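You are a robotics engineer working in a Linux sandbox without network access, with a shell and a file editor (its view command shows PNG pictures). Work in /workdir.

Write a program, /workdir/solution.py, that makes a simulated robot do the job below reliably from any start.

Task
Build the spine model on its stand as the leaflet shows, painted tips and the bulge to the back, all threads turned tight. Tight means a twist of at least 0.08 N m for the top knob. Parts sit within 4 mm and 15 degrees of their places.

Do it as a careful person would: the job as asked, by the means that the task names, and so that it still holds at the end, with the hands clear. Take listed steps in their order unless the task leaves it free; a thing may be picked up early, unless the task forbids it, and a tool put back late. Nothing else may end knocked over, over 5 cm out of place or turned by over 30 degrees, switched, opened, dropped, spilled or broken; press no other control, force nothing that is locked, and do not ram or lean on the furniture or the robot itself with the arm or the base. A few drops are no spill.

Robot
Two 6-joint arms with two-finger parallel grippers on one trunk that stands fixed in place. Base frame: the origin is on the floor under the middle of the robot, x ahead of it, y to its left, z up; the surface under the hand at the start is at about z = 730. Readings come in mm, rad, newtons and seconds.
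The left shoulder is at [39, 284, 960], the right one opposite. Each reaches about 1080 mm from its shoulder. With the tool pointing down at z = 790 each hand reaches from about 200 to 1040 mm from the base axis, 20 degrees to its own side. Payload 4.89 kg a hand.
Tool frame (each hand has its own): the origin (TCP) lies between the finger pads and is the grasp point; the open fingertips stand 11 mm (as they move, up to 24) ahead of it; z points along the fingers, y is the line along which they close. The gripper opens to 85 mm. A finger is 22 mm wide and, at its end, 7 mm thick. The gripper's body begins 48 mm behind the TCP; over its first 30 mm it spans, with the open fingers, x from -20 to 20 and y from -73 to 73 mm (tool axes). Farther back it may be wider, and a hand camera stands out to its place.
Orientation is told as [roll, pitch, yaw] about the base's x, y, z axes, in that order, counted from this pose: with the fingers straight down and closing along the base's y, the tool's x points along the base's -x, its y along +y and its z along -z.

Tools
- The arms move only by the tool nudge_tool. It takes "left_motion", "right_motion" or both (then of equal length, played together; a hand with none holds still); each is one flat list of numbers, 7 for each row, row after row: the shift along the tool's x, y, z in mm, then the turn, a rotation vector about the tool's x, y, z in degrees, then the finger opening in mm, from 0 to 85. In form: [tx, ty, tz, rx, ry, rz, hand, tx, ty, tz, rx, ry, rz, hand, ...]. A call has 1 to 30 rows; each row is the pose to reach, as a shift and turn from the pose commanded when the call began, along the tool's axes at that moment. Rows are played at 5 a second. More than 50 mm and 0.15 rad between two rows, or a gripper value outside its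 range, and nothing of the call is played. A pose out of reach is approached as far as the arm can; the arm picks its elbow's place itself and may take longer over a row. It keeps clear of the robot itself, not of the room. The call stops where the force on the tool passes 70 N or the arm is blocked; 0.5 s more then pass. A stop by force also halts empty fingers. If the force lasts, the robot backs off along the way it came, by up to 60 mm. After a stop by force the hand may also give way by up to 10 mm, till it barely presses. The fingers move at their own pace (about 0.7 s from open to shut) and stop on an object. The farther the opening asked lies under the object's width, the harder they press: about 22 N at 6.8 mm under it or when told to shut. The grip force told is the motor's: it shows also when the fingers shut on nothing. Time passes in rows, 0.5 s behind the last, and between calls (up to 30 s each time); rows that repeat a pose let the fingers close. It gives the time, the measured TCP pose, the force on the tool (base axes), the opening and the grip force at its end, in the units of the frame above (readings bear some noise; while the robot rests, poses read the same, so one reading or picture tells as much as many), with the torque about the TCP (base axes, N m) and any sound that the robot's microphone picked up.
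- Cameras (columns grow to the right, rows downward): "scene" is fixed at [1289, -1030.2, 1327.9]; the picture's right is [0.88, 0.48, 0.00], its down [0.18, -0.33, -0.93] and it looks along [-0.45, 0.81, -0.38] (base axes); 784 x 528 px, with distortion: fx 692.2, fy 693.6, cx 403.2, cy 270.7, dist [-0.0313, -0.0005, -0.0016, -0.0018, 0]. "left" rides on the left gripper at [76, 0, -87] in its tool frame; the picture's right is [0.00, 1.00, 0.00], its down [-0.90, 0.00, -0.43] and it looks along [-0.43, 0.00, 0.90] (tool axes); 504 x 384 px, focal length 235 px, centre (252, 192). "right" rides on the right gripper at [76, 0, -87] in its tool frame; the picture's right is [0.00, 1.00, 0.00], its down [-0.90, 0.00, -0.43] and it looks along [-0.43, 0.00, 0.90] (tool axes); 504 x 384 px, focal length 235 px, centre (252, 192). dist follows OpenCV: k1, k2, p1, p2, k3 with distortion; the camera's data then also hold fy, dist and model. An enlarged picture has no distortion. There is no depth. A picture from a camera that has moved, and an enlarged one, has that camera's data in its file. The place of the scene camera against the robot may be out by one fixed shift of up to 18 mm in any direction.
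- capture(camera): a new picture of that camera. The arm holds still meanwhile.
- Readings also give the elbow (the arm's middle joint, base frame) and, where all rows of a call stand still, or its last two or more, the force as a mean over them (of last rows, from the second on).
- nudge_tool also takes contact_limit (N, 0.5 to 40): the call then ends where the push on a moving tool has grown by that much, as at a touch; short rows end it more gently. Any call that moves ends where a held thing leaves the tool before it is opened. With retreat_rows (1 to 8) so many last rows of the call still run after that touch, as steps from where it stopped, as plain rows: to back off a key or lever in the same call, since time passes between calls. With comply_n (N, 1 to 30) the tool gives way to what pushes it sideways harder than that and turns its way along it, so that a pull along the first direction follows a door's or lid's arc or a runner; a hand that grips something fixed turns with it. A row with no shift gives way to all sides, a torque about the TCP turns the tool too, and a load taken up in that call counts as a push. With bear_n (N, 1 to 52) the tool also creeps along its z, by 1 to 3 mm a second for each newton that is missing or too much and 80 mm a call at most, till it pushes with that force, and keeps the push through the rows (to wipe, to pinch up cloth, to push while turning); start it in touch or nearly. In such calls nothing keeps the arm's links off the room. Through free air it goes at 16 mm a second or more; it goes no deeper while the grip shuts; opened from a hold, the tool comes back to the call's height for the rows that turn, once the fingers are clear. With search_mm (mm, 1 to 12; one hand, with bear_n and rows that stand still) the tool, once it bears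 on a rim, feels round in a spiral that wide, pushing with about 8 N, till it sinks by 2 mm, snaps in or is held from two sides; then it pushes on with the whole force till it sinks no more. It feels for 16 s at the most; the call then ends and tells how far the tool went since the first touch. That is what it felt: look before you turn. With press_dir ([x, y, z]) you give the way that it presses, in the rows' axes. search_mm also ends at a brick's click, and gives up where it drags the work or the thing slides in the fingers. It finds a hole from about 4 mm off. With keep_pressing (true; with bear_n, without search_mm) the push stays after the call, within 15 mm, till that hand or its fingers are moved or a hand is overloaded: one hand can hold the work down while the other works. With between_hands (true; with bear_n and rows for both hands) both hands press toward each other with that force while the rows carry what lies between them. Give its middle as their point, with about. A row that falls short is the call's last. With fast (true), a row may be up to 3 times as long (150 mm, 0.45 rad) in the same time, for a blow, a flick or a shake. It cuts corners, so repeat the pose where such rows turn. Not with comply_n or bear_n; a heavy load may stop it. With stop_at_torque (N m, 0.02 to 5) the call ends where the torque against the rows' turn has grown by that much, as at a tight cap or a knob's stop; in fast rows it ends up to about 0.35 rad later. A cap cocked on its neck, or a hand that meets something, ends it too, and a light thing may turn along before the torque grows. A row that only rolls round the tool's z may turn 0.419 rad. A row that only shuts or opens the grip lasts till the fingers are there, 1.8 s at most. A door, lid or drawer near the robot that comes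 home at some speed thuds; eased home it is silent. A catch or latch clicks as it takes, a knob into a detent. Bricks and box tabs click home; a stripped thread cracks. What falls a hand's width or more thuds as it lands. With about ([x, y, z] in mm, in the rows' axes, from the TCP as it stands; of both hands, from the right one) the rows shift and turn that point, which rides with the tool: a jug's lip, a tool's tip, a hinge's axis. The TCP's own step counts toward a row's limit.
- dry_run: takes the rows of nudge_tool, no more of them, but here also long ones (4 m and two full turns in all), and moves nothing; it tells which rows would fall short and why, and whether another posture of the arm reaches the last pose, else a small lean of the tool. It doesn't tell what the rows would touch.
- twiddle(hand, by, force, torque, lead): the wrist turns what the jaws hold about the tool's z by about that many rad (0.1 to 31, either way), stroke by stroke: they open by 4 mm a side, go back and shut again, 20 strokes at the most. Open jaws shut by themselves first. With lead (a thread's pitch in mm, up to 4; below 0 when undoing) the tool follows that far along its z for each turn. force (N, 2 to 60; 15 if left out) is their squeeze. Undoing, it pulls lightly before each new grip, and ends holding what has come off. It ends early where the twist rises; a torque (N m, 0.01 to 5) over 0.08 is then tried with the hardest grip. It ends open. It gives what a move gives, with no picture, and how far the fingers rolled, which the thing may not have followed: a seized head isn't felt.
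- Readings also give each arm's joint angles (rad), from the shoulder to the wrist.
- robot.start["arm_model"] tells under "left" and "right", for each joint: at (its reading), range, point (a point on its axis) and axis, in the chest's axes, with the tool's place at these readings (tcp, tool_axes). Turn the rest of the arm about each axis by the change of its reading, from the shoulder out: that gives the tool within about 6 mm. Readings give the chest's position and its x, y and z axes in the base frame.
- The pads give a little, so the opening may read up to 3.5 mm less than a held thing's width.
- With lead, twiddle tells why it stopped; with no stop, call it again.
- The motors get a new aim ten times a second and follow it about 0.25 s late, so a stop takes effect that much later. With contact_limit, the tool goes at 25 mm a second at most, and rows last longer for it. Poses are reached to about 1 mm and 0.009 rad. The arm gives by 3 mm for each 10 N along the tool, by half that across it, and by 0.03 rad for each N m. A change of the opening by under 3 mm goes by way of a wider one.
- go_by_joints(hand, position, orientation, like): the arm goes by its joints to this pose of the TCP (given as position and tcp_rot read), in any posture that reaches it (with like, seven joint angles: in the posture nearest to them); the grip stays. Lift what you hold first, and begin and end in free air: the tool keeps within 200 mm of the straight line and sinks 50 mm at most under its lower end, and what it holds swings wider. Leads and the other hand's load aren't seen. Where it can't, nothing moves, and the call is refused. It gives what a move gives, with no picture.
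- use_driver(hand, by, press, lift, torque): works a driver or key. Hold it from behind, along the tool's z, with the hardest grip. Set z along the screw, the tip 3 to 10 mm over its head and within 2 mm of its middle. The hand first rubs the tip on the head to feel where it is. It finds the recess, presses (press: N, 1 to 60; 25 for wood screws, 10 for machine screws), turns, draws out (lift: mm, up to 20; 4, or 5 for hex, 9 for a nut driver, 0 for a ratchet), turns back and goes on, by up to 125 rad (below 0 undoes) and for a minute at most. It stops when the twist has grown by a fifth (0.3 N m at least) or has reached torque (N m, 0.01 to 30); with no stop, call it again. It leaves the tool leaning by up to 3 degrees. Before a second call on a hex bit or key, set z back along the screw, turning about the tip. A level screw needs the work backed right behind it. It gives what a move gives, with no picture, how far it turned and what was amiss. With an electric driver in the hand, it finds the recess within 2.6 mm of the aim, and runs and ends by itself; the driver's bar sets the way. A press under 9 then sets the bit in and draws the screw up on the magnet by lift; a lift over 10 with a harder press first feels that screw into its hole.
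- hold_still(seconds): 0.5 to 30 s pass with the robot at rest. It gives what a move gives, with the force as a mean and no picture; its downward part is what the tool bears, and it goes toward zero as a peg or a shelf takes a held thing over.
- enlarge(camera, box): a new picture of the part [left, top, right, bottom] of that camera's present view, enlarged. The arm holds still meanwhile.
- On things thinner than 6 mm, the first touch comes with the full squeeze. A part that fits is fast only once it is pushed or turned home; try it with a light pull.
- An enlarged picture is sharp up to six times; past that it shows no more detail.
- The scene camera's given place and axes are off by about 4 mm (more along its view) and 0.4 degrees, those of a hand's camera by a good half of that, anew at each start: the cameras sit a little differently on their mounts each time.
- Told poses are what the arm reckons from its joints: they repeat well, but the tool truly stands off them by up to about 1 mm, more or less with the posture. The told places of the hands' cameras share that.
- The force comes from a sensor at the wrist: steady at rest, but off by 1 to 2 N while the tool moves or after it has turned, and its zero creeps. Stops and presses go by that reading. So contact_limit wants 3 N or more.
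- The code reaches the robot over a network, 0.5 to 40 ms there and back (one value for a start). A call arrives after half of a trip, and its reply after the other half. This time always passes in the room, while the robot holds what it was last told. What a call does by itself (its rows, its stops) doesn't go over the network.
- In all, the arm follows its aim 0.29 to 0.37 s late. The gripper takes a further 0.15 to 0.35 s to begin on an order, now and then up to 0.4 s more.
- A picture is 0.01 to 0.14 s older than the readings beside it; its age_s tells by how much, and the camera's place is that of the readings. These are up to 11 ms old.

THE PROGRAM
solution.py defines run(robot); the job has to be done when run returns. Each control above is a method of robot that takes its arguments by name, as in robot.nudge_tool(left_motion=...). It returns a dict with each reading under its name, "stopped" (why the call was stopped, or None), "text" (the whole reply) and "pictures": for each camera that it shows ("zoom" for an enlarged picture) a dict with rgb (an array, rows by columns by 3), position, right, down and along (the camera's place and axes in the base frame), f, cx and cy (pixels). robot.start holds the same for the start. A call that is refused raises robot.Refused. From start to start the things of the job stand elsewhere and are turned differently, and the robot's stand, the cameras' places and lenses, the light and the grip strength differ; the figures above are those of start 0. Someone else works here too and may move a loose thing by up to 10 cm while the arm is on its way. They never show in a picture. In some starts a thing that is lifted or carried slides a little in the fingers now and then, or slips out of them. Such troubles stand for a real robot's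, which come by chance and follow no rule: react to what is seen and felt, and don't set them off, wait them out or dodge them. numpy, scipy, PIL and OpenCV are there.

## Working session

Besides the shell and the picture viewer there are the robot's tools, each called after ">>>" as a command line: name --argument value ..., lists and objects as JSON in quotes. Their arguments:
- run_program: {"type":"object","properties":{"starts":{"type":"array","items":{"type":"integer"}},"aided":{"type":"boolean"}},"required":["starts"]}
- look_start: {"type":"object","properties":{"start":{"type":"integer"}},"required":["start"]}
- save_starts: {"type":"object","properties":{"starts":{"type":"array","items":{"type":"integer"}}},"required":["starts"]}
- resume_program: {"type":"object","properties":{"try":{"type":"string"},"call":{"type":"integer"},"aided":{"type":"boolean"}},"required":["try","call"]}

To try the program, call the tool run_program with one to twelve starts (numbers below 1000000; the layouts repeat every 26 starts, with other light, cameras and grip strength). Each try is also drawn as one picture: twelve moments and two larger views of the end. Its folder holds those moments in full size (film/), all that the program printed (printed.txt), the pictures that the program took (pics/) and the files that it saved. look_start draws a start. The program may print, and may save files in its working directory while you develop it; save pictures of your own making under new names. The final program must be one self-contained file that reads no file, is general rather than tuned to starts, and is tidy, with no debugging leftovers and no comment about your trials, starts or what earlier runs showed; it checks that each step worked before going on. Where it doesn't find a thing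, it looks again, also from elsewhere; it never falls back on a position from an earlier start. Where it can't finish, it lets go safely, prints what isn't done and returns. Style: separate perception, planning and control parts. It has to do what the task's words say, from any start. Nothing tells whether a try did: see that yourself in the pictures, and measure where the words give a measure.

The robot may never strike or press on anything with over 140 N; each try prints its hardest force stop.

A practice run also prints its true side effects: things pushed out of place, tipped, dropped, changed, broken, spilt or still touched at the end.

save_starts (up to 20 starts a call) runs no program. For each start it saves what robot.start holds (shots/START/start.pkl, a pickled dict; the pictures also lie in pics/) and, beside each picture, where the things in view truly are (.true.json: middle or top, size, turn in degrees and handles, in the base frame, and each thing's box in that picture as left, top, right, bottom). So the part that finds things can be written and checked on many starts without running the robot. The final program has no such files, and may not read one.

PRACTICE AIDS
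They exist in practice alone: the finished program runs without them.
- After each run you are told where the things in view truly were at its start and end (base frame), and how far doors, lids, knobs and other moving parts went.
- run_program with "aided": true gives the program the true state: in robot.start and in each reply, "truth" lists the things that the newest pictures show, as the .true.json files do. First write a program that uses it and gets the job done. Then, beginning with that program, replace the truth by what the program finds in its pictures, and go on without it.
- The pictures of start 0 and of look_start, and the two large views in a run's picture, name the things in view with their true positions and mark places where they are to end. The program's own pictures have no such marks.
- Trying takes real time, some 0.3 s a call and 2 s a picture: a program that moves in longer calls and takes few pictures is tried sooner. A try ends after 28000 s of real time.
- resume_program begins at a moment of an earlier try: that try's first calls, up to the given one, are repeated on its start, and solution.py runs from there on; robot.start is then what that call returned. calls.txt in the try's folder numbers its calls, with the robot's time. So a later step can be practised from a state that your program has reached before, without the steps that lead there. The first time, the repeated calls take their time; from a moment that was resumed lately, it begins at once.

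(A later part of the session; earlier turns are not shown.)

>>> resume_program --try "047_start5220" --call 228 --aided true

```text
start 5220: the program ran to its end; ended at 371 s after 3 calls; force stops 0; side effects: none; picture: runs/051_start5220/film.png
truly, at the start (base frame, mm): large disc middle [670.0, -88.0, 735.0], turned 81.0 degrees; red marked vertebra middle [475.0, 20.0, 745.0], turned 3.0 degrees; bulging disc middle [926.0, 162.0, 735.0], turned 89.0 degrees; orange marked vertebra middle [333.0, -97.0, 745.0], turned -10.0 degrees; large disc middle [763.0, -80.0, 735.0], turned 95.0 degrees; yellow marked vertebra middle [587.0, -94.0, 744.0], turned 0.0 degrees; large disc middle [629.0, -176.0, 735.0], turned -91.0 degrees; green marked vertebra middle [371.0, 227.0, 744.0], turned -161.0 degrees; large disc middle [759.0, 58.0, 735.0], turned -81.0 degrees; teal marked vertebra middle [450.0, 118.0, 743.0], turned 0.0 degrees; small disc middle [765.0, -14.0, 734.0], turned 87.0 degrees; blue marked vertebra middle [458.0, -107.0, 742.0], turned -145.0 degrees; small disc middle [815.0, -101.0, 734.0], turned -90.0 degrees; purple marked vertebra middle [317.0, 13.0, 741.0], turned 33.0 degrees; small disc middle [748.0, -154.0, 734.0], turned 141.0 degrees; top knob middle [940.0, 94.0, 737.0], turned 35.0 degrees
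truly, at the end (base frame, mm): large disc middle [670.0, -88.0, 735.0], turned 81.0 degrees; red marked vertebra middle [616.0, 59.0, 844.0], turned 1.0 degrees; bulging disc middle [615.0, 38.0, 855.0], turned 7.0 degrees; orange marked vertebra middle [415.0, -100.0, 751.0], turned 168.0 degrees; large disc middle [614.0, 43.0, 819.0], turned 180.0 degrees; yellow marked vertebra middle [587.0, -94.0, 744.0], turned 0.0 degrees; large disc middle [629.0, -176.0, 735.0], turned -91.0 degrees; green marked vertebra middle [371.0, 227.0, 744.0], turned -161.0 degrees; large disc middle [759.0, 58.0, 735.0], turned -81.0 degrees; teal marked vertebra middle [450.0, 118.0, 743.0], turned 0.0 degrees; small disc middle [765.0, -14.0, 734.0], turned 87.0 degrees; blue marked vertebra middle [472.0, -120.0, 742.0], turned -138.0 degrees; small disc middle [815.0, -101.0, 734.0], turned -90.0 degrees; purple marked vertebra middle [317.0, 13.0, 741.0], turned 33.0 degrees; small disc middle [748.0, -154.0, 734.0], turned 141.0 degrees; top knob middle [940.0, 94.0, 737.0], turned 35.0 degrees
squeeze 10.0 [411.    -4.9  804.    81.05  39.99] 48.1 24.3
a part slipped out of the right hand
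[477.1  21.4 949.1] 38.0 stopped in row 8 (right hand): the held thing left the tool; the commanded pose is now the measured one None
[{'name': 'orange marked vertebra', 'centre': [415.0, -100.0, 751.0], 'size': [80.0, 81.0, 29.0], 'yaw': 168.0, 'tilt': 14, 'foot_top_z': [725.0, 777.0]}]
None
```

>>> resume_program --try "047_start5220" --call 228 --aided true

```text
start 5220: the program ran to its end; ended at 371 s after 3 calls; force stops 0; side effects: none; picture: runs/052_start5220/film.png
truly, at the start (base frame, mm): large disc middle [670.0, -88.0, 735.0], turned 81.0 degrees; red marked vertebra middle [475.0, 20.0, 745.0], turned 3.0 degrees; bulging disc middle [926.0, 162.0, 735.0], turned 89.0 degrees; orange marked vertebra middle [333.0, -97.0, 745.0], turned -10.0 degrees; large disc middle [763.0, -80.0, 735.0], turned 95.0 degrees; yellow marked vertebra middle [587.0, -94.0, 744.0], turned 0.0 degrees; large disc middle [629.0, -176.0, 735.0], turned -91.0 degrees; green marked vertebra middle [371.0, 227.0, 744.0], turned -161.0 degrees; large disc middle [759.0, 58.0, 735.0], turned -81.0 degrees; teal marked vertebra middle [450.0, 118.0, 743.0], turned 0.0 degrees; small disc middle [765.0, -14.0, 734.0], turned 87.0 degrees; blue marked vertebra middle [458.0, -107.0, 742.0], turned -145.0 degrees; small disc middle [815.0, -101.0, 734.0], turned -90.0 degrees; purple marked vertebra middle [317.0, 13.0, 741.0], turned 33.0 degrees; small disc middle [748.0, -154.0, 734.0], turned 141.0 degrees; top knob middle [940.0, 94.0, 737.0], turned 35.0 degrees
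truly, at the end (base frame, mm): large disc middle [670.0, -88.0, 735.0], turned 81.0 degrees; red marked vertebra middle [616.0, 59.0, 844.0], turned 1.0 degrees; bulging disc middle [615.0, 38.0, 855.0], turned 7.0 degrees; orange marked vertebra middle [376.0, -50.0, 745.0], turned 126.0 degrees; large disc middle [614.0, 43.0, 819.0], turned 180.0 degrees; yellow marked vertebra middle [587.0, -94.0, 744.0], turned 0.0 degrees; large disc middle [629.0, -176.0, 735.0], turned -91.0 degrees; green marked vertebra middle [371.0, 227.0, 744.0], turned -161.0 degrees; large disc middle [759.0, 58.0, 735.0], turned -81.0 degrees; teal marked vertebra middle [450.0, 118.0, 743.0], turned 0.0 degrees; small disc middle [765.0, -14.0, 734.0], turned 87.0 degrees; blue marked vertebra middle [462.0, -112.0, 742.0], turned -133.0 degrees; small disc middle [815.0, -101.0, 734.0], turned -90.0 degrees; purple marked vertebra middle [317.0, 13.0, 741.0], turned 33.0 degrees; small disc middle [748.0, -154.0, 734.0], turned 141.0 degrees; top knob middle [940.0, 94.0, 737.0], turned 35.0 degrees
squeeze 10.0 [411.    -4.9  804.    81.05  39.99] 48.1 24.3
a part slipped out of the right hand
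[482.6  21.  949.1] 38.0 stopped in row 8 (right hand): the held thing left the tool; the commanded pose is now the measured one None
[{'name': 'orange marked vertebra', 'centre': [376.0, -50.0, 745.0], 'size': [80.0, 81.0, 29.0], 'yaw': 126.0, 'tilt': 0, 'foot_top_z': [730.0, 759.0]}]
None
```

>>> resume_program --try "047_start5220" --call 228 --aided true

```text
start 5220: the program ran to its end; ended at 371 s after 3 calls; force stops 0; side effects: none; picture: runs/053_start5220/film.png
truly, at the start (base frame, mm): large disc middle [670.0, -88.0, 735.0], turned 81.0 degrees; red marked vertebra middle [475.0, 20.0, 745.0], turned 3.0 degrees; bulging disc middle [926.0, 162.0, 735.0], turned 89.0 degrees; orange marked vertebra middle [333.0, -97.0, 745.0], turned -10.0 degrees; large disc middle [763.0, -80.0, 735.0], turned 95.0 degrees; yellow marked vertebra middle [587.0, -94.0, 744.0], turned 0.0 degrees; large disc middle [629.0, -176.0, 735.0], turned -91.0 degrees; green marked vertebra middle [371.0, 227.0, 744.0], turned -161.0 degrees; large disc middle [759.0, 58.0, 735.0], turned -81.0 degrees; teal marked vertebra middle [450.0, 118.0, 743.0], turned 0.0 degrees; small disc middle [765.0, -14.0, 734.0], turned 87.0 degrees; blue marked vertebra middle [458.0, -107.0, 742.0], turned -145.0 degrees; small disc middle [815.0, -101.0, 734.0], turned -90.0 degrees; purple marked vertebra middle [317.0, 13.0, 741.0], turned 33.0 degrees; small disc middle [748.0, -154.0, 734.0], turned 141.0 degrees; top knob middle [940.0, 94.0, 737.0], turned 35.0 degrees
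truly, at the end (base frame, mm): large disc middle [670.0, -88.0, 735.0], turned 81.0 degrees; red marked vertebra middle [616.0, 59.0, 844.0], turned 1.0 degrees; bulging disc middle [615.0, 38.0, 855.0], turned 7.0 degrees; orange marked vertebra middle [382.0, -53.0, 763.0], turned -21.0 degrees; large disc middle [614.0, 43.0, 819.0], turned 180.0 degrees; yellow marked vertebra middle [587.0, -94.0, 744.0], turned 0.0 degrees; large disc middle [629.0, -176.0, 735.0], turned -91.0 degrees; green marked vertebra middle [371.0, 227.0, 744.0], turned -161.0 degrees; large disc middle [759.0, 58.0, 735.0], turned -81.0 degrees; teal marked vertebra middle [450.0, 118.0, 743.0], turned 0.0 degrees; small disc middle [765.0, -14.0, 734.0], turned 87.0 degrees; blue marked vertebra middle [460.0, -119.0, 742.0], turned -152.0 degrees; small disc middle [815.0, -101.0, 734.0], turned -90.0 degrees; purple marked vertebra middle [317.0, 13.0, 741.0], turned 33.0 degrees; small disc middle [748.0, -154.0, 734.0], turned 141.0 degrees; top knob middle [940.0, 94.0, 737.0], turned 35.0 degrees
squeeze 5.0 [411.    -4.9  804.    81.05  39.99] 48.1 24.3
the right arm was held up on its way
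[482.4  16.8 938.9] 45.6 stopped in row 8 (right hand): the held thing left the tool; the commanded pose is now the measured one None
[{'name': 'orange marked vertebra', 'centre': [382.0, -53.0, 763.0], 'size': [80.0, 81.0, 29.0], 'yaw': -21.0, 'tilt': 92, 'foot_top_z': [708.0, 818.0]}]
None
```

>>> resume_program --try "047_start5220" --call 228 --aided true

```text
start 5220: the program ran to its end; ended at 371 s after 3 calls; force stops 0; side effects: none; picture: runs/054_start5220/film.png
truly, at the start (base frame, mm): large disc middle [670.0, -88.0, 735.0], turned 81.0 degrees; red marked vertebra middle [475.0, 20.0, 745.0], turned 3.0 degrees; bulging disc middle [926.0, 162.0, 735.0], turned 89.0 degrees; orange marked vertebra middle [333.0, -97.0, 745.0], turned -10.0 degrees; large disc middle [763.0, -80.0, 735.0], turned 95.0 degrees; yellow marked vertebra middle [587.0, -94.0, 744.0], turned 0.0 degrees; large disc middle [629.0, -176.0, 735.0], turned -91.0 degrees; green marked vertebra middle [371.0, 227.0, 744.0], turned -161.0 degrees; large disc middle [759.0, 58.0, 735.0], turned -81.0 degrees; teal marked vertebra middle [450.0, 118.0, 743.0], turned 0.0 degrees; small disc middle [765.0, -14.0, 734.0], turned 87.0 degrees; blue marked vertebra middle [458.0, -107.0, 742.0], turned -145.0 degrees; small disc middle [815.0, -101.0, 734.0], turned -90.0 degrees; purple marked vertebra middle [317.0, 13.0, 741.0], turned 33.0 degrees; small disc middle [748.0, -154.0, 734.0], turned 141.0 degrees; top knob middle [940.0, 94.0, 737.0], turned 35.0 degrees
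truly, at the end (base frame, mm): large disc middle [670.0, -88.0, 735.0], turned 81.0 degrees; red marked vertebra middle [616.0, 59.0, 844.0], turned 1.0 degrees; bulging disc middle [615.0, 38.0, 855.0], turned 7.0 degrees; orange marked vertebra middle [419.0, -84.0, 763.0], turned -93.0 degrees; large disc middle [614.0, 43.0, 819.0], turned 180.0 degrees; yellow marked vertebra middle [587.0, -94.0, 744.0], turned 0.0 degrees; large disc middle [629.0, -176.0, 735.0], turned -91.0 degrees; green marked vertebra middle [371.0, 227.0, 744.0], turned -161.0 degrees; large disc middle [759.0, 58.0, 735.0], turned -81.0 degrees; teal marked vertebra middle [450.0, 118.0, 743.0], turned 0.0 degrees; small disc middle [765.0, -14.0, 734.0], turned 87.0 degrees; blue marked vertebra middle [462.0, -114.0, 742.0], turned -136.0 degrees; small disc middle [815.0, -101.0, 734.0], turned -90.0 degrees; purple marked vertebra middle [317.0, 13.0, 741.0], turned 33.0 degrees; small disc middle [748.0, -154.0, 734.0], turned 141.0 degrees; top knob middle [940.0, 94.0, 737.0], turned 35.0 degrees
squeeze 5.0 [411.    -4.9  804.    81.05  39.99] 48.1 24.3
the right arm was held up on its way
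[487.9  16.2 938.9] 45.6 stopped in row 8 (right hand): the held thing left the tool; the commanded pose is now the measured one None
[{'name': 'orange marked vertebra', 'centre': [419.0, -84.0, 763.0], 'size': [80.0, 81.0, 29.0], 'yaw': -93.0, 'tilt': 92, 'foot_top_z': [708.0, 818.0]}]
None
```

```bash
cd /workdir && cp dev/main.py solution.py
```

```text
(no output)
```

```bash
cd /workdir && wc -l src/*.py && grep -n "^def \|^class \|^# ----" src/b_perception.py && sed -n 1,330p src/b_perception.py
```

```text
   218 src/a_kit.py
   582 src/b_perception.py
   586 src/c_planning.py
   328 src/d_control.py
   369 src/e_task.py
  2083 total
12:class Picture:
70:def sample(image, pixels):
76:def disc_kernel(size):
80:# ---- Fitting outlines --------------------------------------------------------------------------------
83:def line(start, end, outward, spacing=0.5):
90:def polygon(corners, spacing=0.5):
96:def rectangle(half_x, half_y, z=0.0, spacing=0.5):
101:def ring(half_x, half_y, count, phase=0.0):
106:def ellipse(half_x, half_y, count=80):
111:def edge_support(picture, outline, dark_inside, poses, blur):
123:def fit(evidence, guess, span, blur, steps=9, rounds=6):
141:# ---- The hand cameras --------------------------------------------------------------------------------
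143:def pad_outline(side):
150:def mount_correction(pad_pictures):
157:# ---- The table and what stands on it -----------------------------------------------------------------
164:def fine_detail(picture):
168:def edge_points(picture, neighbours):
191:def well_supported(points, cell, least):
197:def table_outline(points):
202:def standing_things(points, stand, parts):
219:# ---- The stand ---------------------------------------------------------------------------------------
221:def rough_stand(pictures):
248:def find_stand(views, tiles):
260:def stud_outline(stand, eye):
273:def fit_stud(pictures, guess):
280:# ---- The parts ---------------------------------------------------------------------------------------
288:def knob_outline(picture, pose):
301:def outlines_of(picture, kind, pose):
310:def fit_part(picture, kind, guess, reach=3.0, turn=12 * DEG, rounds=6):
315:def over_base(stand, points):
319:def table_colour(picture, spot, stand):
329:def finishes_at(picture, spot, white):
338:def paint_in(colours, white):
345:def vertebra_painted(strengths, hues):
350:def lying_at(picture, kind, pixel, yaw, level):
356:def name_vertebra(picture, pose, white):
366:def bulge_to_back(picture, pose):
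374:def identify(picture, pixel, level, finish, white):
392:def shows_slotted_face(picture, part):
398:def is_borne_out(picture, part):
408:def dark_spots(picture):
430:def levels_under(picture, pixel, height, stand):
435:def readings_of(picture, stand):
447:def find_parts(picture, stand):
455:def best_sightings(pictures, stand):
462:# ---- Parts that have fallen --------------------------------------------------------------------------
464:def slots_of(picture, kind, stand):
472:def find_leaning(pictures, kind, stand):
484:def find_rolled_knob(picture):
500:def label_is_inverted(picture, part):
518:def silhouette(picture, kind, middle, window):
537:def fit_upended(picture, kind, tip, level, stand):
566:def find_upended(picture, kind, stand):
581:def find_on_end(picture, kind, stand):
# ======================================================================================================
# Perception
# ======================================================================================================

PAD_HALF_WIDTH = 11.0
OPEN_PAD_TIP = 11.0
OPEN_PAD_Y = 42.6
FINGER_OUTLINE = np.array([[0, 262], [90, 262], [140, 218], [178, 218], [180, 262], [150, 330],
                           [175, 342], [252, 335], [252, 384], [0, 384]])   # pixels; mirrored on the right


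class Picture:
    """A pinhole picture together with the frame of the camera that took it."""

    def __init__(self, data, camera):
        self.rgb = np.asarray(data["rgb"], np.uint8)
        self.camera = camera
        self.eye = camera[:3, 3]
        self.focal = float(data["f"])
        self.centre = np.array([data["cx"], data["cy"]], float) - 0.5
        self.size = np.array(self.rgb.shape[1::-1])

    @property
    @functools.lru_cache(maxsize=2)
    def log(self):
        return np.log(self.rgb.astype(np.float32) + 25)

    def project(self, points):
        local = (np.asarray(points, float) - self.eye) @ self.camera[:3, :3]
        return local[..., :2] / np.maximum(local[..., 2:], 1.0) * self.focal + self.centre

    def on_level(self, pixels, z):
        """Where the rays through pixels reach the height z."""
        across = (np.asarray(pixels, float) - self.centre) / self.focal
        rays = np.concatenate([across, np.ones_like(across[..., :1])], -1) @ self.camera[:3, :3].T
        return self.eye + rays * ((z - self.eye[2]) / np.minimum(rays[..., 2], -0.05))[..., None]

    def shows(self, points):
        pixels = self.project(points)
        return ((pixels >= 0) & (pixels <= self.size - 1)).all(-1)

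    def colours(self, points):
        return sample(self.rgb, self.project(points)).astype(float)

    @functools.lru_cache(maxsize=8)
    def slopes(self, sigma):
        """The picture's gradients along columns and rows, scaled to the height of a step."""
        smooth = cv2.GaussianBlur(self.log, (0, 0), sigma) * np.float32(sigma * 2.5 / 8)
        return cv2.Sobel(smooth, -1, 1, 0), cv2.Sobel(smooth, -1, 0, 1)

    def homography(self, z):
        """From (x, y) on the level z to pixels."""
        lens = np.array([[self.focal, 0, self.centre[0]], [0, self.focal, self.centre[1]], [0, 0, 1]])
        return lens @ self.camera[:3, :3].T @ np.column_stack([np.eye(3)[:, :2], [0, 0, z] - self.eye])

    def from_above(self, image, z, corner, shape, cell):
        """An image of this picture redrawn on the level z, with columns along x and rows along y."""
        grid = np.array([[cell, 0, corner[0]], [0, cell, corner[1]], [0, 0, 1]])
        return cv2.warpPerspective(image, self.homography(z) @ grid, tuple(int(n) for n in shape),
                                   flags=cv2.INTER_LINEAR | cv2.WARP_INVERSE_MAP)

    def clear_of_fingers(self):
        """Which pixels of a full picture the open gripper leaves free."""
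        mask = np.ones(self.rgb.shape[:2], np.uint8)
        for outline in (FINGER_OUTLINE, FINGER_OUTLINE * [-1, 1] + [self.size[0], 0]):
            cv2.fillPoly(mask, [outline.astype(np.int32)], 0)
        return mask


def sample(image, pixels):
    grid = pixels.astype(np.float32).reshape(-1, pixels.shape[-2], 2)
    values = cv2.remap(image, grid, None, cv2.INTER_LINEAR)
    return values.reshape(pixels.shape[:-1] + image.shape[2:])


def disc_kernel(size):
    return cv2.getStructuringElement(cv2.MORPH_ELLIPSE, (size, size))


# ---- Fitting outlines --------------------------------------------------------------------------------
# An outline is a 3 x n x 3 array: points on an edge, the same a little way along it, and a little outside.

def line(start, end, outward, spacing=0.5):
    start, end = np.asarray(start, float), np.asarray(end, float)
    count = max(2, int(np.linalg.norm(end - start) / spacing))
    points = start + (end - start) * ((np.arange(count) + 0.5) / count)[:, None]
    return np.stack([points, points + 0.1 * unit(end - start), points + 0.1 * unit(outward)])


def polygon(corners, spacing=0.5):
    corners = np.asarray(corners, float)
    sides = zip(corners, np.roll(corners, 1, 0))
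    return np.concatenate([line(a, b, (a + b) / 2 - corners.mean(0), spacing) for a, b in sides], 1)


def rectangle(half_x, half_y, z=0.0, spacing=0.5):
    return polygon([[half_x, half_y, z], [-half_x, half_y, z], [-half_x, -half_y, z], [half_x, -half_y, z]],
                   spacing)


def ring(half_x, half_y, count, phase=0.0):
    angles = phase + np.arange(count) * 2 * np.pi / count
    return np.stack([half_x * np.cos(angles), half_y * np.sin(angles), np.zeros(count)], -1)


def ellipse(half_x, half_y, count=80):
    points = ring(half_x, half_y, count)
    return np.stack([points, ring(half_x, half_y, count, 0.005), 1.01 * points])


def edge_support(picture, outline, dark_inside, poses, blur):
    """For each pose and outline point: how clearly (up to 1) the picture shows an edge there."""
    on, along, outside = (picture.project(apply(poses, points)) for points in outline)
    normal = unit((along - on)[..., ::-1] * [1, -1])
    normal *= np.sign(((outside - on) * normal).sum(-1))[..., None]
    away = np.linalg.norm(apply(poses[0], outline[0]).mean(0) - picture.eye)
    by_column, by_row = picture.slopes(max(0.8, round(2 * blur * picture.focal / away) / 2))
    step = sample(by_column, on) * normal[..., :1] + sample(by_row, on) * normal[..., 1:]
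    step = dark_inside * step.mean(-1) if dark_inside else np.sqrt((step ** 2).mean(-1))
    return step / (np.abs(step) + 0.15)


def fit(evidence, guess, span, blur, steps=9, rounds=6):
    """The pose near a guess at which outlines lie best on edges, and its mean support.

    evidence: (picture, outline, dark_inside) triples; dark_inside is 1, -1, or 0 where it is not known.
    span: how far to search in x, y, z, yaw and pitch, along the axes of the guess.
    """
    span, best, support = np.array(span, float), np.zeros(len(span)), 0.0
    for _ in range(rounds):
        axes = [np.linspace(-reach, reach, steps) if reach else [0.0] for reach in span]
        trials = best + np.array(list(itertools.product(*axes)))
        batches = np.array_split(guess @ frame(*trials.T), len(trials) // 400 + 1)
        scores = sum(np.concatenate([edge_support(*term, poses, blur).sum(-1) for poses in batches])
                     for term in evidence) / sum(outline.shape[1] for _, outline, _ in evidence)
        best, support = trials[scores.argmax()], float(scores.max())
        span, blur, steps = span * 2.2 / (steps - 1), max(blur / 2, 0.08), 5
    return guess @ frame(*best), support


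# ---- The hand cameras --------------------------------------------------------------------------------

def pad_outline(side):
    """The edges of an open finger's pad that stand against the background, in the tool's frame."""
    y, tip = side * OPEN_PAD_Y, OPEN_PAD_TIP
    return np.concatenate([line([-6, y, tip], [6, y, tip], [0, 0, 1], 0.8),
                           line([-PAD_HALF_WIDTH, y, tip - 26], [-PAD_HALF_WIDTH, y, tip - 6], [-1, 0, 0], 1.3)], 1)


def mount_correction(pad_pictures):
    """The shift, in the tool's frame, that puts a camera where its (side, picture) views of the pads say."""
    evidence = [(picture, pad_outline(side), 1) for side, picture in pad_pictures]
    seen_at, support = fit(evidence, np.eye(4), [7, 7, 7], 0.6, steps=15, rounds=7)
    return inverse(seen_at) if support > 0.3 else np.eye(4)


# ---- The table and what stands on it -----------------------------------------------------------------

MAP_CORNER = np.array([188.0, -800.0])
MAP_SIZE = np.array([1200.0, 1600.0])
SWEEP_HEIGHTS = np.r_[np.arange(-800, -60, 60), np.arange(-60, 120, 6), np.arange(120, 330, 4)]


def fine_detail(picture):
    return cv2.GaussianBlur(picture.log, (0, 0), 0.8) - cv2.GaussianBlur(picture.log, (0, 0), 2.5)


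def edge_points(picture, neighbours):
    """Points in space on the edges in a picture, by matching it with its neighbours level by level."""
    def window(a, b):
        return cv2.boxFilter(cv2.transform(a * b, np.ones((1, 3), np.float32) / 3), -1, (5, 5))

    detail = fine_detail(picture)
    energy = window(detail, detail)
    is_edge = ((detail ** 2).mean(-1) > np.maximum(0.6 * energy, 0.012 ** 2)) & (picture.clear_of_fingers() > 0)
    match = np.ones((len(SWEEP_HEIGHTS), is_edge.sum()), np.float32)
    for other in neighbours:
        image = fine_detail(other) * other.clear_of_fingers()[..., None]
        for level, z in enumerate(TABLE_Z + SWEEP_HEIGHTS):
            moved = cv2.warpPerspective(image, picture.homography(z) @ inverse(other.homography(z)),
                                        energy.shape[::-1])
            likeness = 2 * window(detail, moved) / (energy + window(moved, moved) + 1e-5)
            match[level] = np.minimum(match[level], likeness[is_edge])
    levels, best = match.argmax(0), match.max(0)
    for level, row in enumerate(match):
        row[np.abs(levels - level) <= 8] = -1
    sure = (best > 0.85) & (best > match.max(0) + 0.15)
    return picture.on_level(np.argwhere(is_edge)[sure, ::-1], TABLE_Z + SWEEP_HEIGHTS[levels[sure]])


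def well_supported(points, cell, least):
    """The points that share a cube of the given size with enough others."""
    _, index, counts = np.unique(np.floor(points / cell) @ [1e6, 1e3, 1], return_inverse=True, return_counts=True)
    return points[counts[index] >= least]


def table_outline(points):
    level = points[(np.abs(points[:, 2] - TABLE_Z) < 8) & (points[:, 0] > MAP_CORNER[0])]
    return cv2.convexHull(well_supported(level * [1, 1, 0], 20, 25)[:, :2].astype(np.float32))[:, 0]


def standing_things(points, stand, parts):
    """Point clusters of all that rises from the table, the kit left out."""
    inside = ((points[:, :2] > MAP_CORNER) & (points[:, :2] < MAP_CORNER + MAP_SIZE)).all(1)
    points = points[inside & (points[:, 2] > TABLE_Z + 20)]
    keep = (np.abs(apply(inverse(stand @ BASE_TOP), points)[:, :2]) > np.add(BASE, 12)).any(1)
    for part in parts:
        middle, reach = (point_in(part.pose, x=22), 62) if part.kind.is_vertebra else (point_in(part.pose), 34)
        keep &= (np.linalg.norm(points[:, :2] - middle[:2], axis=1) > reach) | (points[:, 2] > TABLE_Z + 55)
    points = well_supported(points[keep], 14, 6)
    cells = tuple(((points[:, :2] - MAP_CORNER) / 10).astype(int).T)
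    occupied = np.zeros((MAP_SIZE / 10).astype(int), np.uint8)
    occupied[cells] = 1
    count, labels = cv2.connectedComponents(cv2.dilate(occupied, np.ones((3, 3), np.uint8)))
    clusters = [points[labels[cells] == label] for label in range(1, count)]
    return [cluster for cluster in clusters if len(cluster) >= 40]


# ---- The stand ---------------------------------------------------------------------------------------

def rough_stand(pictures):
    """The stand's frame to a few mm, from the dark base and its light name plate in full pictures."""
    cell, z = 4.0, BASE_Z
    total = seen = 0.0
    for picture in pictures:
        free = picture.clear_of_fingers().astype(np.float32)
        shade = picture.log.mean(-1)
        shade = (shade - np.percentile(shade[free > 0], 85)).astype(np.float32) * free
        total = total + picture.from_above(shade, z, MAP_CORNER, MAP_SIZE / cell, cell)
        seen = seen + picture.from_above(free, z, MAP_CORNER, MAP_SIZE / cell, cell)
    mosaic = (total / np.maximum(seen, 1)).astype(np.float32)
    offsets = np.arange(-32, 33) * cell
    grid = np.stack([*np.meshgrid(offsets, offsets), np.zeros((65, 65))], -1)
    found = []
    for yaw in np.arange(0, 360, 5) * DEG:
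        local = apply(frame(yaw=-yaw), grid)[..., :2]
        off_base = (np.abs(local - BASE_TOP[:2, 3]) - BASE).max(-1)
        off_plate = (np.abs(local - NAME_PLATE_AT[:2, 3]) - NAME_PLATE).max(-1)
        zones = [(off_base > -25) & (off_base < 0) & (off_plate > 0), (off_base > 0) & (off_base < 16), off_plate < 0]
        base, around, plate = (cv2.filter2D(mosaic, -1, zone / zone.sum()) for zone in zones)
        contrast = np.maximum(around - base, 0) * np.maximum(plate - base, 0)
        row, column = np.unravel_index(contrast.argmax(), contrast.shape)
        found.append((contrast.max(), *(MAP_CORNER + cell * np.array([column, row])), yaw))
    contrast, x, y, yaw = max(found)
    return frame(x, y, TABLE_Z + STAND_HEIGHT, yaw) if contrast > 0.06 else None


def find_stand(views, tiles):
    """The stand's frame from full pictures, refined in the enlarged one that shows its name plate best."""
    guess = rough_stand(views)
    if guess is None:
        return None
    plate = apply(NAME_PLATE_AT, rectangle(*NAME_PLATE, spacing=1.5))
    fits = [fit([(picture, plate, -1)], guess, [12, 12, 0, 6 * DEG], 2.0)
            for picture in tiles + views if picture.shows(apply(guess, plate[0])).all()]
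    stand, support = max(fits, key=lambda result: result[1], default=(None, 0))
    return stand if support > 0.4 else None


def stud_outline(stand, eye):
    """The silhouette of the stud and of the end of the bar, as seen from a place."""
    toward = unit(apply(inverse(stand), [eye])[0] * [1, 1, 0])
    across = np.cross([0, 0, 1], toward)
    edges = []
    for side in (across, -across):
        corner = np.append(np.where(side[:2] < 0, -1, 1) * BAR, 0)
        edges.append(line(STUD_RADIUS * side - [0, 0, 11], STUD_RADIUS * side - [0, 0, 1], side))
        edges.append(line(corner + point_in(bar_frame(17)), corner + point_in(bar_frame(30)), side))
    tip = ellipse(STUD_RADIUS - 0.5, STUD_RADIUS - 0.5, 40)
    return np.concatenate(edges + [tip[:, tip[0] @ toward < -0.7]], 1)


def fit_stud(pictures, guess):
    """The stand's frame from close views of its stud; its height is known better than they tell it."""
    evidence = [(picture, stud_outline(guess, picture.eye), 0) for picture in pictures]
    stand, support = fit(evidence, guess, [6, 6, 4], 0.4, steps=19)
    return raised(stand, guess[2, 3] - stand[2, 3]) if support > 0.24 else None


# ---- The parts ---------------------------------------------------------------------------------------

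FINISHES = {        # log colour against the table: brightness, red over green, blue over green
    "bone": (-0.05, 0.03, -0.13), "blue": (-0.25, -0.17, 0.11), "pink": (-0.25, 0.34, 0.05),
    "grey": (-0.44, -0.03, 0.02), "black": (-0.95, -0.02, 0.0), "table": (0.0, 0.0, 0.0)}
FINISH_SPREAD = np.array([0.17, 0.045, 0.045])


def knob_outline(picture, pose):
    """The silhouette of the knob and its boss, drawn on the level of its middle, in the knob's frame."""
    half_side, level, hulls = np.pi / KNOB.symmetry, point_in(pose @ KNOB.middle)[2], []
    for width, heights in ((KNOB.width, (BOSS_HEIGHT, KNOB.height)), (BOSS_WIDTH, (0, BOSS_HEIGHT))):
        rim = ring(width / 2, width / 2, KNOB.symmetry, half_side) / np.cos(half_side)
        corners = picture.on_level(picture.project(apply(pose @ frame(z=heights), rim).reshape(-1, 3)), level)
        hulls.append(cv2.convexHull(corners[:, :2].astype(np.float32))[:, 0])
    outlines = [polygon(np.insert(hull, 2, level, 1), 0.8) for hull in hulls]
    showing = [outline[:, [cv2.pointPolygonTest(other, (x, y), False) < 0 for x, y, _ in outline[0]]]
               for outline, other in zip(outlines, hulls[::-1])]
    return apply(inverse(pose), np.concatenate(showing, 1))


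def outlines_of(picture, kind, pose):
    """(outline, dark_inside) pairs of what a part shows from above, in the part's frame."""
    if kind is KNOB:
        return [(knob_outline(picture, pose), 1)]
    outlines = [(rectangle(*SLOT, -SLOT_CHAMFER, 0.8), 1), (rectangle(*np.add(SLOT, SLOT_CHAMFER), 0, 1.2), 0),
                (ellipse(kind.depth / 2 - kind.rim, kind.width / 2 - kind.rim, 64), 0)]
    return [(apply(kind.top, outline), dark_inside) for outline, dark_inside in outlines]


def fit_part(picture, kind, guess, reach=3.0, turn=12 * DEG, rounds=6):
    evidence = [(picture, *outline) for outline in outlines_of(picture, kind, guess)]
    return Part(kind, *fit(evidence, guess, [reach, reach, 0, turn], reach / 5, steps=7, rounds=rounds))


def over_base(stand, points):
    return (np.abs(apply(inverse(stand @ BASE_TOP), points)[:, :2]) < BASE).all(1)


def table_colour(picture, spot, stand):
    """The colour of the bare table around a spot."""
    around = np.concatenate([ring(radius, radius, 60) for radius in range(32, 120, 10)]) + spot
    colours = picture.colours(around)[picture.shows(around) & ~over_base(stand, around)][:240]
    if len(colours) < 20:
        colours = picture.rgb[::8, ::8].reshape(-1, 3).astype(float)
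    lightness = colours.min(1)
    return np.median(colours[lightness >= np.percentile(lightness, 60)], 0) + 1


def finishes_at(picture, spot, white):
    """The finishes that the face around a spot may have, the likeliest first."""
```

```bash
cd /workdir && sed -n 330,582p src/b_perception.py; cat dev/x_mess.py | head -40
```

```text
    """The finishes that the face around a spot may have, the likeliest first."""
    face = np.log(picture.colours(ring(10.3, 10.3, 48) + spot) + 25) - np.log(white + 25)
    red, green, blue = np.median(face, 0)
    tone = np.array([(red + green + blue) / 3, red - green, blue - green])
    misses = {name: np.linalg.norm((tone - ideal) / FINISH_SPREAD) for name, ideal in FINISHES.items()}
    return [name for name in sorted(misses, key=misses.get) if misses[name] < min(3.2, misses["table"])]


def paint_in(colours, white):
    """How strongly each pixel is painted (0 for bone and for greys), and its hue."""
    hue, saturation, value = np.moveaxis(cv2.cvtColor((colours / white).astype(np.float32), cv2.COLOR_RGB2HSV), -1, 0)
    could_be_bone = (hue > 15) & (hue < 70)
    return saturation * (saturation > np.where(could_be_bone, 0.45, 0.22)) * (value > 0.2), hue * DEG


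def vertebra_painted(strengths, hues):
    hue = np.angle((strengths * np.exp(1j * hues)).sum())
    return min(VERTEBRAE, key=lambda kind: abs(wrap(hue - kind.tip_hue)))


def lying_at(picture, kind, pixel, yaw, level):
    """The frame of a part that lies on a level with the middle of its top face at a pixel."""
    top = picture.on_level(pixel, level + kind.top[2, 3])
    return frame(top[0], top[1], level, yaw) @ frame(x=-kind.top[0, 3])


def name_vertebra(picture, pose, white):
    """The kind of the vertebra with its slot at a pose, and the yaw of its tip; None if no tip shows."""
    turns = (np.arange(-20, 21, 2) + np.array([[0], [180]])).ravel() * DEG
    tip = [[x, y, TIP_AT[2]] for x in TIP_AT[0] + np.arange(-7, 8, 2) for y in np.arange(-4, 5)]
    strengths, hues = paint_in(picture.colours(apply(pose @ frame(yaw=turns), tip)), white)
    shares = (strengths > 0).mean(-1)
    best = shares.argmax()
    return (vertebra_painted(strengths[best], hues[best]), yaw_of(pose) + turns[best]) if shares[best] > 0.2 else None


def bulge_to_back(picture, pose):
    """The pink disc's frame, or the same turned half round: whichever has the red bulge at its back."""
    def redness(option):
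        colours = picture.colours(apply(option, ring(1.5, 3, 12) + [PINK_DISC.depth / 2 + 2.5, 0, 7.5])) + 25
        return np.mean(np.log(colours[:, 0] / colours[:, 1]) + np.log(colours[:, 0] / colours[:, 2]))
    return max((pose, pose @ frame(yaw=np.pi)), key=redness)


def identify(picture, pixel, level, finish, white):
    """The part of a finish that may lie on a level with its top face centred on a pixel, or None."""
    kind = L2 if finish == "bone" else next(kind for kind in LEAFLET if kind.finish == finish)
    poses = np.array([lying_at(picture, kind, pixel, yaw, level) for yaw in np.arange(0, 180, 10) * DEG])
    support = sum(edge_support(picture, *outline, poses, 1.0).sum(-1)
                  for outline in outlines_of(picture, kind, poses[0]))
    pose = fit_part(picture, kind, poses[support.argmax()], 8.0 if kind is KNOB else 3.0, rounds=3).pose
    if kind.is_vertebra:
        named = name_vertebra(picture, pose, white)
        if named is None:
            return None
        slot = picture.project(point_in(pose @ kind.top))
        kind, pose = named[0], lying_at(picture, named[0], slot, named[1], level)
    if kind is PINK_DISC:
        pose = bulge_to_back(picture, pose)
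    return fit_part(picture, kind, pose, 2.0, (15 if kind is KNOB else 3 if kind.is_vertebra else 8) * DEG)


def shows_slotted_face(picture, part):
    face, slot = (np.log(picture.colours(apply(part.pose @ part.kind.top, points)) + 25).mean(1)
                  for points in (ring(8.5, 11.5, 60), ring(1, 3, 12) - [0, 0, SLOT_CHAMFER]))
    return np.ptp(np.percentile(face, [3, 97])) < 0.25 and face.mean() > slot.mean() + 0.35


def is_borne_out(picture, part):
    """Whether a picture shows a part's outline all the way round, its plain face and its dark slot."""
    supports = [edge_support(picture, *outline, part.pose[None], 0.5)[0]
                for outline in outlines_of(picture, part.kind, part.pose)]
    weakest_side = min(side.mean() for side in np.array_split(supports[-1], 6))
    if part.kind is KNOB:
        return weakest_side > 0.4
    return shows_slotted_face(picture, part) and part.score > 0.35 and supports[0].mean() > 0.45 and weakest_side > 0.07


def dark_spots(picture):
    """The pixels of dark spots as small as a slot or as large as the knob."""
    z = TABLE_Z + 10
    corners = picture.on_level(picture.size * [[0, 0], [0, 1], [1, 0], [1, 1]], z)[:, :2]
    low, high = np.maximum(corners.min(0), MAP_CORNER), np.minimum(corners.max(0), MAP_CORNER + MAP_SIZE)
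    if (high - low).min() < 20:
        return []
    millimetre = picture.focal / np.linalg.norm(picture.on_level(picture.size / 2, z) - picture.eye)
    shade = cv2.GaussianBlur(picture.log.mean(-1), (0, 0), max(0.6 * millimetre, 0.5))
    shade = picture.from_above(shade, z, low, high - low, 1.0)
    inside = cv2.erode((shade > 3).astype(np.uint8), disc_kernel(25)) > 0
    spots = []
    for size, depth, smallest, largest in ((13, 0.2, 25, 190), (41, 0.6, 250, 1200), (41, 0.4, 250, 1200)):
        dark = cv2.morphologyEx(shade, cv2.MORPH_BLACKHAT, disc_kernel(size)) > depth
        dark = cv2.morphologyEx(dark.astype(np.uint8), cv2.MORPH_OPEN, disc_kernel(size // 4))
        _, _, stats, centres = cv2.connectedComponentsWithStats(dark)
        new = [np.append(low + centre, z) for area, centre in zip(stats[1:, cv2.CC_STAT_AREA], centres[1:])
               if smallest <= area <= largest and inside[int(centre[1]), int(centre[0])]]
        spots += [spot for spot in new if all(np.linalg.norm(spot - other) > 4 for other in spots)]
    return [picture.project(spot) for spot in spots]


def levels_under(picture, pixel, height, stand):
    """What a thing seen at a pixel, so high over its foot, may lie on."""
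    return [BASE_Z, TABLE_Z] if over_base(stand, [picture.on_level(pixel, BASE_Z + height)])[0] else [TABLE_Z]


def readings_of(picture, stand):
    """For each dark spot off the bar: the parts that it may belong to."""
    bar = np.array([point_in(stand @ bar_frame(seat_depth(step))) for step in range(len(LEAFLET))]) - picture.eye
    for pixel in dark_spots(picture):
        ray = unit(picture.on_level(pixel, TABLE_Z) - picture.eye)
        if np.linalg.norm(np.cross(bar, ray), axis=1).min() > 10:
            spot = picture.on_level(pixel, TABLE_Z + 10)
            white = table_colour(picture, spot, stand)
            guesses = itertools.product(finishes_at(picture, spot, white), levels_under(picture, pixel, 10, stand))
            yield filter(None, (identify(picture, pixel, level, finish, white) for finish, level in guesses))


def find_parts(picture, stand):
    """The parts that lie flat on the table or on the stand's base, the surest last."""
    parts = []
    for options in readings_of(picture, stand):
        parts += itertools.islice((part for part in options if is_borne_out(picture, part)), 1)
    return sorted(parts, key=lambda part: part.score)


def best_sightings(pictures, stand):
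    """The parts in several pictures, the surest and nearest sightings last."""
    sightings = [(part.score - np.linalg.norm(point_in(part.pose) - picture.eye) / 1000, part)
                 for picture in pictures for part in find_parts(picture, stand)]
    return [part for _, part in sorted(sightings, key=lambda sighting: sighting[0])]


# ---- Parts that have fallen --------------------------------------------------------------------------

def slots_of(picture, kind, stand):
    """Frames on the lines of sight to the slots that may belong to parts of a kind, however those lie."""
    slot = [(picture, rectangle(*np.add(SLOT, SLOT_CHAMFER)), 0), (picture, rectangle(*SLOT, -SLOT_CHAMFER), 1)]
    return [fit(slot, part.pose @ kind.top, [3, 3, 12, 10 * DEG], 0.5, steps=5)[0]
            for options in readings_of(picture, stand) for part in itertools.islice(options, 1)
            if part.kind is kind and kind is not KNOB and shows_slotted_face(picture, part)]


def find_leaning(pictures, kind, stand):
    """The parts of a kind that lie on something else, placed by where two pictures show their slots."""
    eyes, found = np.array([picture.eye for picture in pictures]), []
    for slots in itertools.product(*(slots_of(picture, kind, stand) for picture in pictures)):
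        rays = unit([point_in(slot) for slot in slots] - eyes)
        ends = eyes + rays * np.linalg.lstsq(rays.T * [1, -1], eyes[1] - eyes[0], rcond=None)[0][:, None]
        pose = frame(*ends.mean(0), yaw_of(slots[0])) @ frame(*-point_in(kind.top))
        if np.linalg.norm(ends[0] - ends[1]) < 4 and -5 < pose[2, 3] - TABLE_Z < 35:
            found.append(Part(kind, raised(pose, max(0, TABLE_Z - pose[2, 3])), leans=True))
    return found


def find_rolled_knob(picture):
    """The knob, if a picture shows it lying on its side on the table; as a list."""
    resting, found = KNOB.resting(ON_FRONT), []

    def fitted(footing, reach, rounds):
        evidence = [(picture, apply(resting, knob_outline(picture, footing @ resting)), 1)]
        return fit(evidence, footing, [reach, reach, 0, 4 * reach * DEG], reach / 5, steps=5, rounds=rounds)

    for pixel in dark_spots(picture):
        x, y, _ = picture.on_level(pixel, TABLE_Z + KNOB.width / 2)
        trials = [fitted(frame(x, y, TABLE_Z, yaw * DEG), 4.0, 2) for yaw in range(0, 360, 30)]
        footing, support = fitted(max(trials, key=lambda trial: trial[1])[0], 1.5, 4)
        found.append(Part(KNOB, footing @ resting, support))
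    return sorted((part for part in found if is_borne_out(picture, part)), key=lambda part: part.score)[-1:]


def label_is_inverted(picture, part):
    """Whether the lettering on the front of a vertebra stands on its head."""
    kind, cell = part.kind, 0.25
    y, z = np.meshgrid(np.arange(15, -15, -cell), np.arange(11, -11, -cell))
    x = (2 - kind.depth / 2) * np.sqrt(1 - (2 * y / kind.width) ** 2)
    front = picture.colours(apply(part.pose @ kind.middle, np.stack([x, y, z], -1))).mean(-1).astype(np.float32)
    sheet = np.zeros((130, 320), np.uint8)
    cv2.putText(sheet, kind.name.split()[0], (20, 100), cv2.FONT_HERSHEY_COMPLEX, 3, 255, 12)
    left, top, width, height = cv2.boundingRect(sheet)
    lettering = sheet[top - 5:top + height + 5, left - 10:left + width + 10].astype(np.float32)

    def likeness(image):
        sizes = itertools.product(np.arange(14, 22.5, 0.75) / cell, np.arange(6, 11.5, 0.5) / cell)
        models = [cv2.resize(image, (int(wide), int(high)), interpolation=cv2.INTER_AREA) for wide, high in sizes]
        return max(np.abs(cv2.matchTemplate(front, model, cv2.TM_CCOEFF_NORMED)).max() for model in models)
    return likeness(lettering[::-1, ::-1]) > likeness(lettering) + 0.04


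def silhouette(picture, kind, middle, window):
    """Masks, within a window of a picture, of a vertebra's bone, of its paint and of a band around it."""
    corner = [window[1].start, window[0].start]
    bone, paint = np.zeros((2, *picture.rgb[window].shape[:2]), np.uint8)
    millimetre = picture.focal / np.linalg.norm(point_in(middle, x=35) - picture.eye)

    def pixels(points):
        return np.round(16 * (picture.project(apply(middle, points)) - corner)).astype(np.int32)

    rims = [ring(kind.depth / 2, kind.width / 2, 20) + [0, 0, z] for z in (-kind.height / 2, kind.height / 2)]
    cv2.fillConvexPoly(bone, cv2.convexHull(pixels(np.concatenate(rims))), 1, shift=4)
    for mask, course, thickness in ((bone, [[28, kind.span / 2 - 4, 2], [22, 0, 2], [28, 4 - kind.span / 2, 2]], 7),
                                    (bone, [[30, 16, 4], [40, 0, -2], [30, -16, 4]], 11),
                                    (paint, [[47, 0, -1], [57, 0, -2]], 10)):
        cv2.polylines(mask, [pixels(course)], False, 1, max(1, round(thickness * millimetre) - 1), shift=4)
    whole = bone | paint
    return bone > paint, paint > 0, cv2.dilate(whole, np.ones((2 * round(3 * millimetre) + 1,) * 2)) > whole


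def fit_upended(picture, kind, tip, level, stand):
    """A vertebra that stands on its front, perhaps rolled to one side, with its painted tip at a point."""
    white = table_colour(picture, picture.on_level(picture.project(tip), TABLE_Z), stand)
    reach = picture.project(tip + list(itertools.product((-65, 65), (-65, 65), (-75, -20))))
    window = tuple(slice(max(0, int(low)), max(1, int(high))) for low, high in zip(reach.min(0), reach.max(0)))[::-1]
    red, green, blue = np.moveaxis(picture.log[window] - np.log(white + 25), -1, 0)
    strengths, hues = paint_in(picture.rgb[window], white)
    is_paint = (strengths > 0) & (np.abs(wrap(hues - kind.tip_hue)) < 15 * DEG)
    is_bone = (green - blue > 0.06) & (np.abs(red - green - 0.04) < 0.09)

    def footing(x, y, yaw, roll):
        return frame(tip[0] + x, tip[1] + y, level, yaw) @ frame(-2, -TIP_AT[0] * np.sin(roll)) @ kind.resting(ON_FRONT)

    def support(trial):
        bone, paint, band = silhouette(picture, kind, footing(*trial) @ kind.middle @ frame(yaw=trial[3]), window)
        return sum(weight * (seen & mask).sum() / max(mask.sum(), 1)
                   for weight, seen, mask in ((0.8, is_bone, bone), (0.2, is_paint, paint), (-0.6, is_bone, band)))

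    def refined(trial):
        for scale in (3, 3, 2, 2, 1, 1, 0.5):
            for step in scale * np.diag([1, 1, 2 * DEG, 2 * DEG]):
                trial = max((trial, trial + step, trial - step), key=support)
        return trial

    guess = max(np.array(list(itertools.product([0], [0], range(0, 360, 10), (-20, 0, 20)))) * DEG, key=support)
    best = max(refined(guess), refined(guess * [1, 1, 1, -1] + [0, 0, np.pi, 0]), key=support)
    return Part(kind, footing(*best), support(best))


def find_upended(picture, kind, stand):
    """The vertebra of a kind, if a picture shows it standing on its front; as a list."""
    strengths, hues = paint_in(picture.rgb, table_colour(picture, picture.on_level(picture.size / 2, TABLE_Z), stand))
    painted = cv2.erode((strengths > 0).astype(np.uint8), disc_kernel(3))
    _, labels, stats, centres = cv2.connectedComponentsWithStats(painted)
    found, height = [], kind.depth / 2 + TIP_AT[0]
    for label, (area, pixel) in enumerate(zip(stats[:, cv2.CC_STAT_AREA], centres)):
        for level in levels_under(picture, pixel, height, stand):
            tip = picture.on_level(pixel, level + height)
            is_tip_sized = 25 < area * (np.linalg.norm(tip - picture.eye) / picture.focal) ** 2 < 400
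            if is_tip_sized and vertebra_painted(strengths[labels == label], hues[labels == label]) is kind:
                found.append(fit_upended(picture, kind, tip, level, stand))
    return sorted((part for part in found if part.score > 0.62), key=lambda part: part.score)[-1:]


def find_on_end(picture, kind, stand):
    return find_rolled_knob(picture) if kind is KNOB else find_upended(picture, kind, stand) if kind.is_vertebra else []
import sys; sys.path.insert(0,'/workdir/dev')
from harness import *
def run(robot):
    R,b=restore(robot,'015_start2/state88.pkl');sc=b.scene;sc.loose=[]
    out,pics,truth=pickle.load(open('/workdir/runs/016_start2/drops.pkl','rb'))
    for p in best_sightings([Picture(*x) for x in pics],sc.stand): sc.note(p)
    finish(b)
```

```bash
cd /workdir && python3 -c "
import cv2,numpy as np,glob
a=[cv2.imread(glob.glob('runs/%03d_start5220/pics/*scene.png'%n)[0])[260:390,220:400] for n in (49,51,53,54)]
cv2.imwrite('view/falls.png',np.hstack([cv2.resize(x,None,fx=2,fy=2,interpolation=cv2.INTER_CUBIC) for x in a]))"
```

```text
(no output)
```

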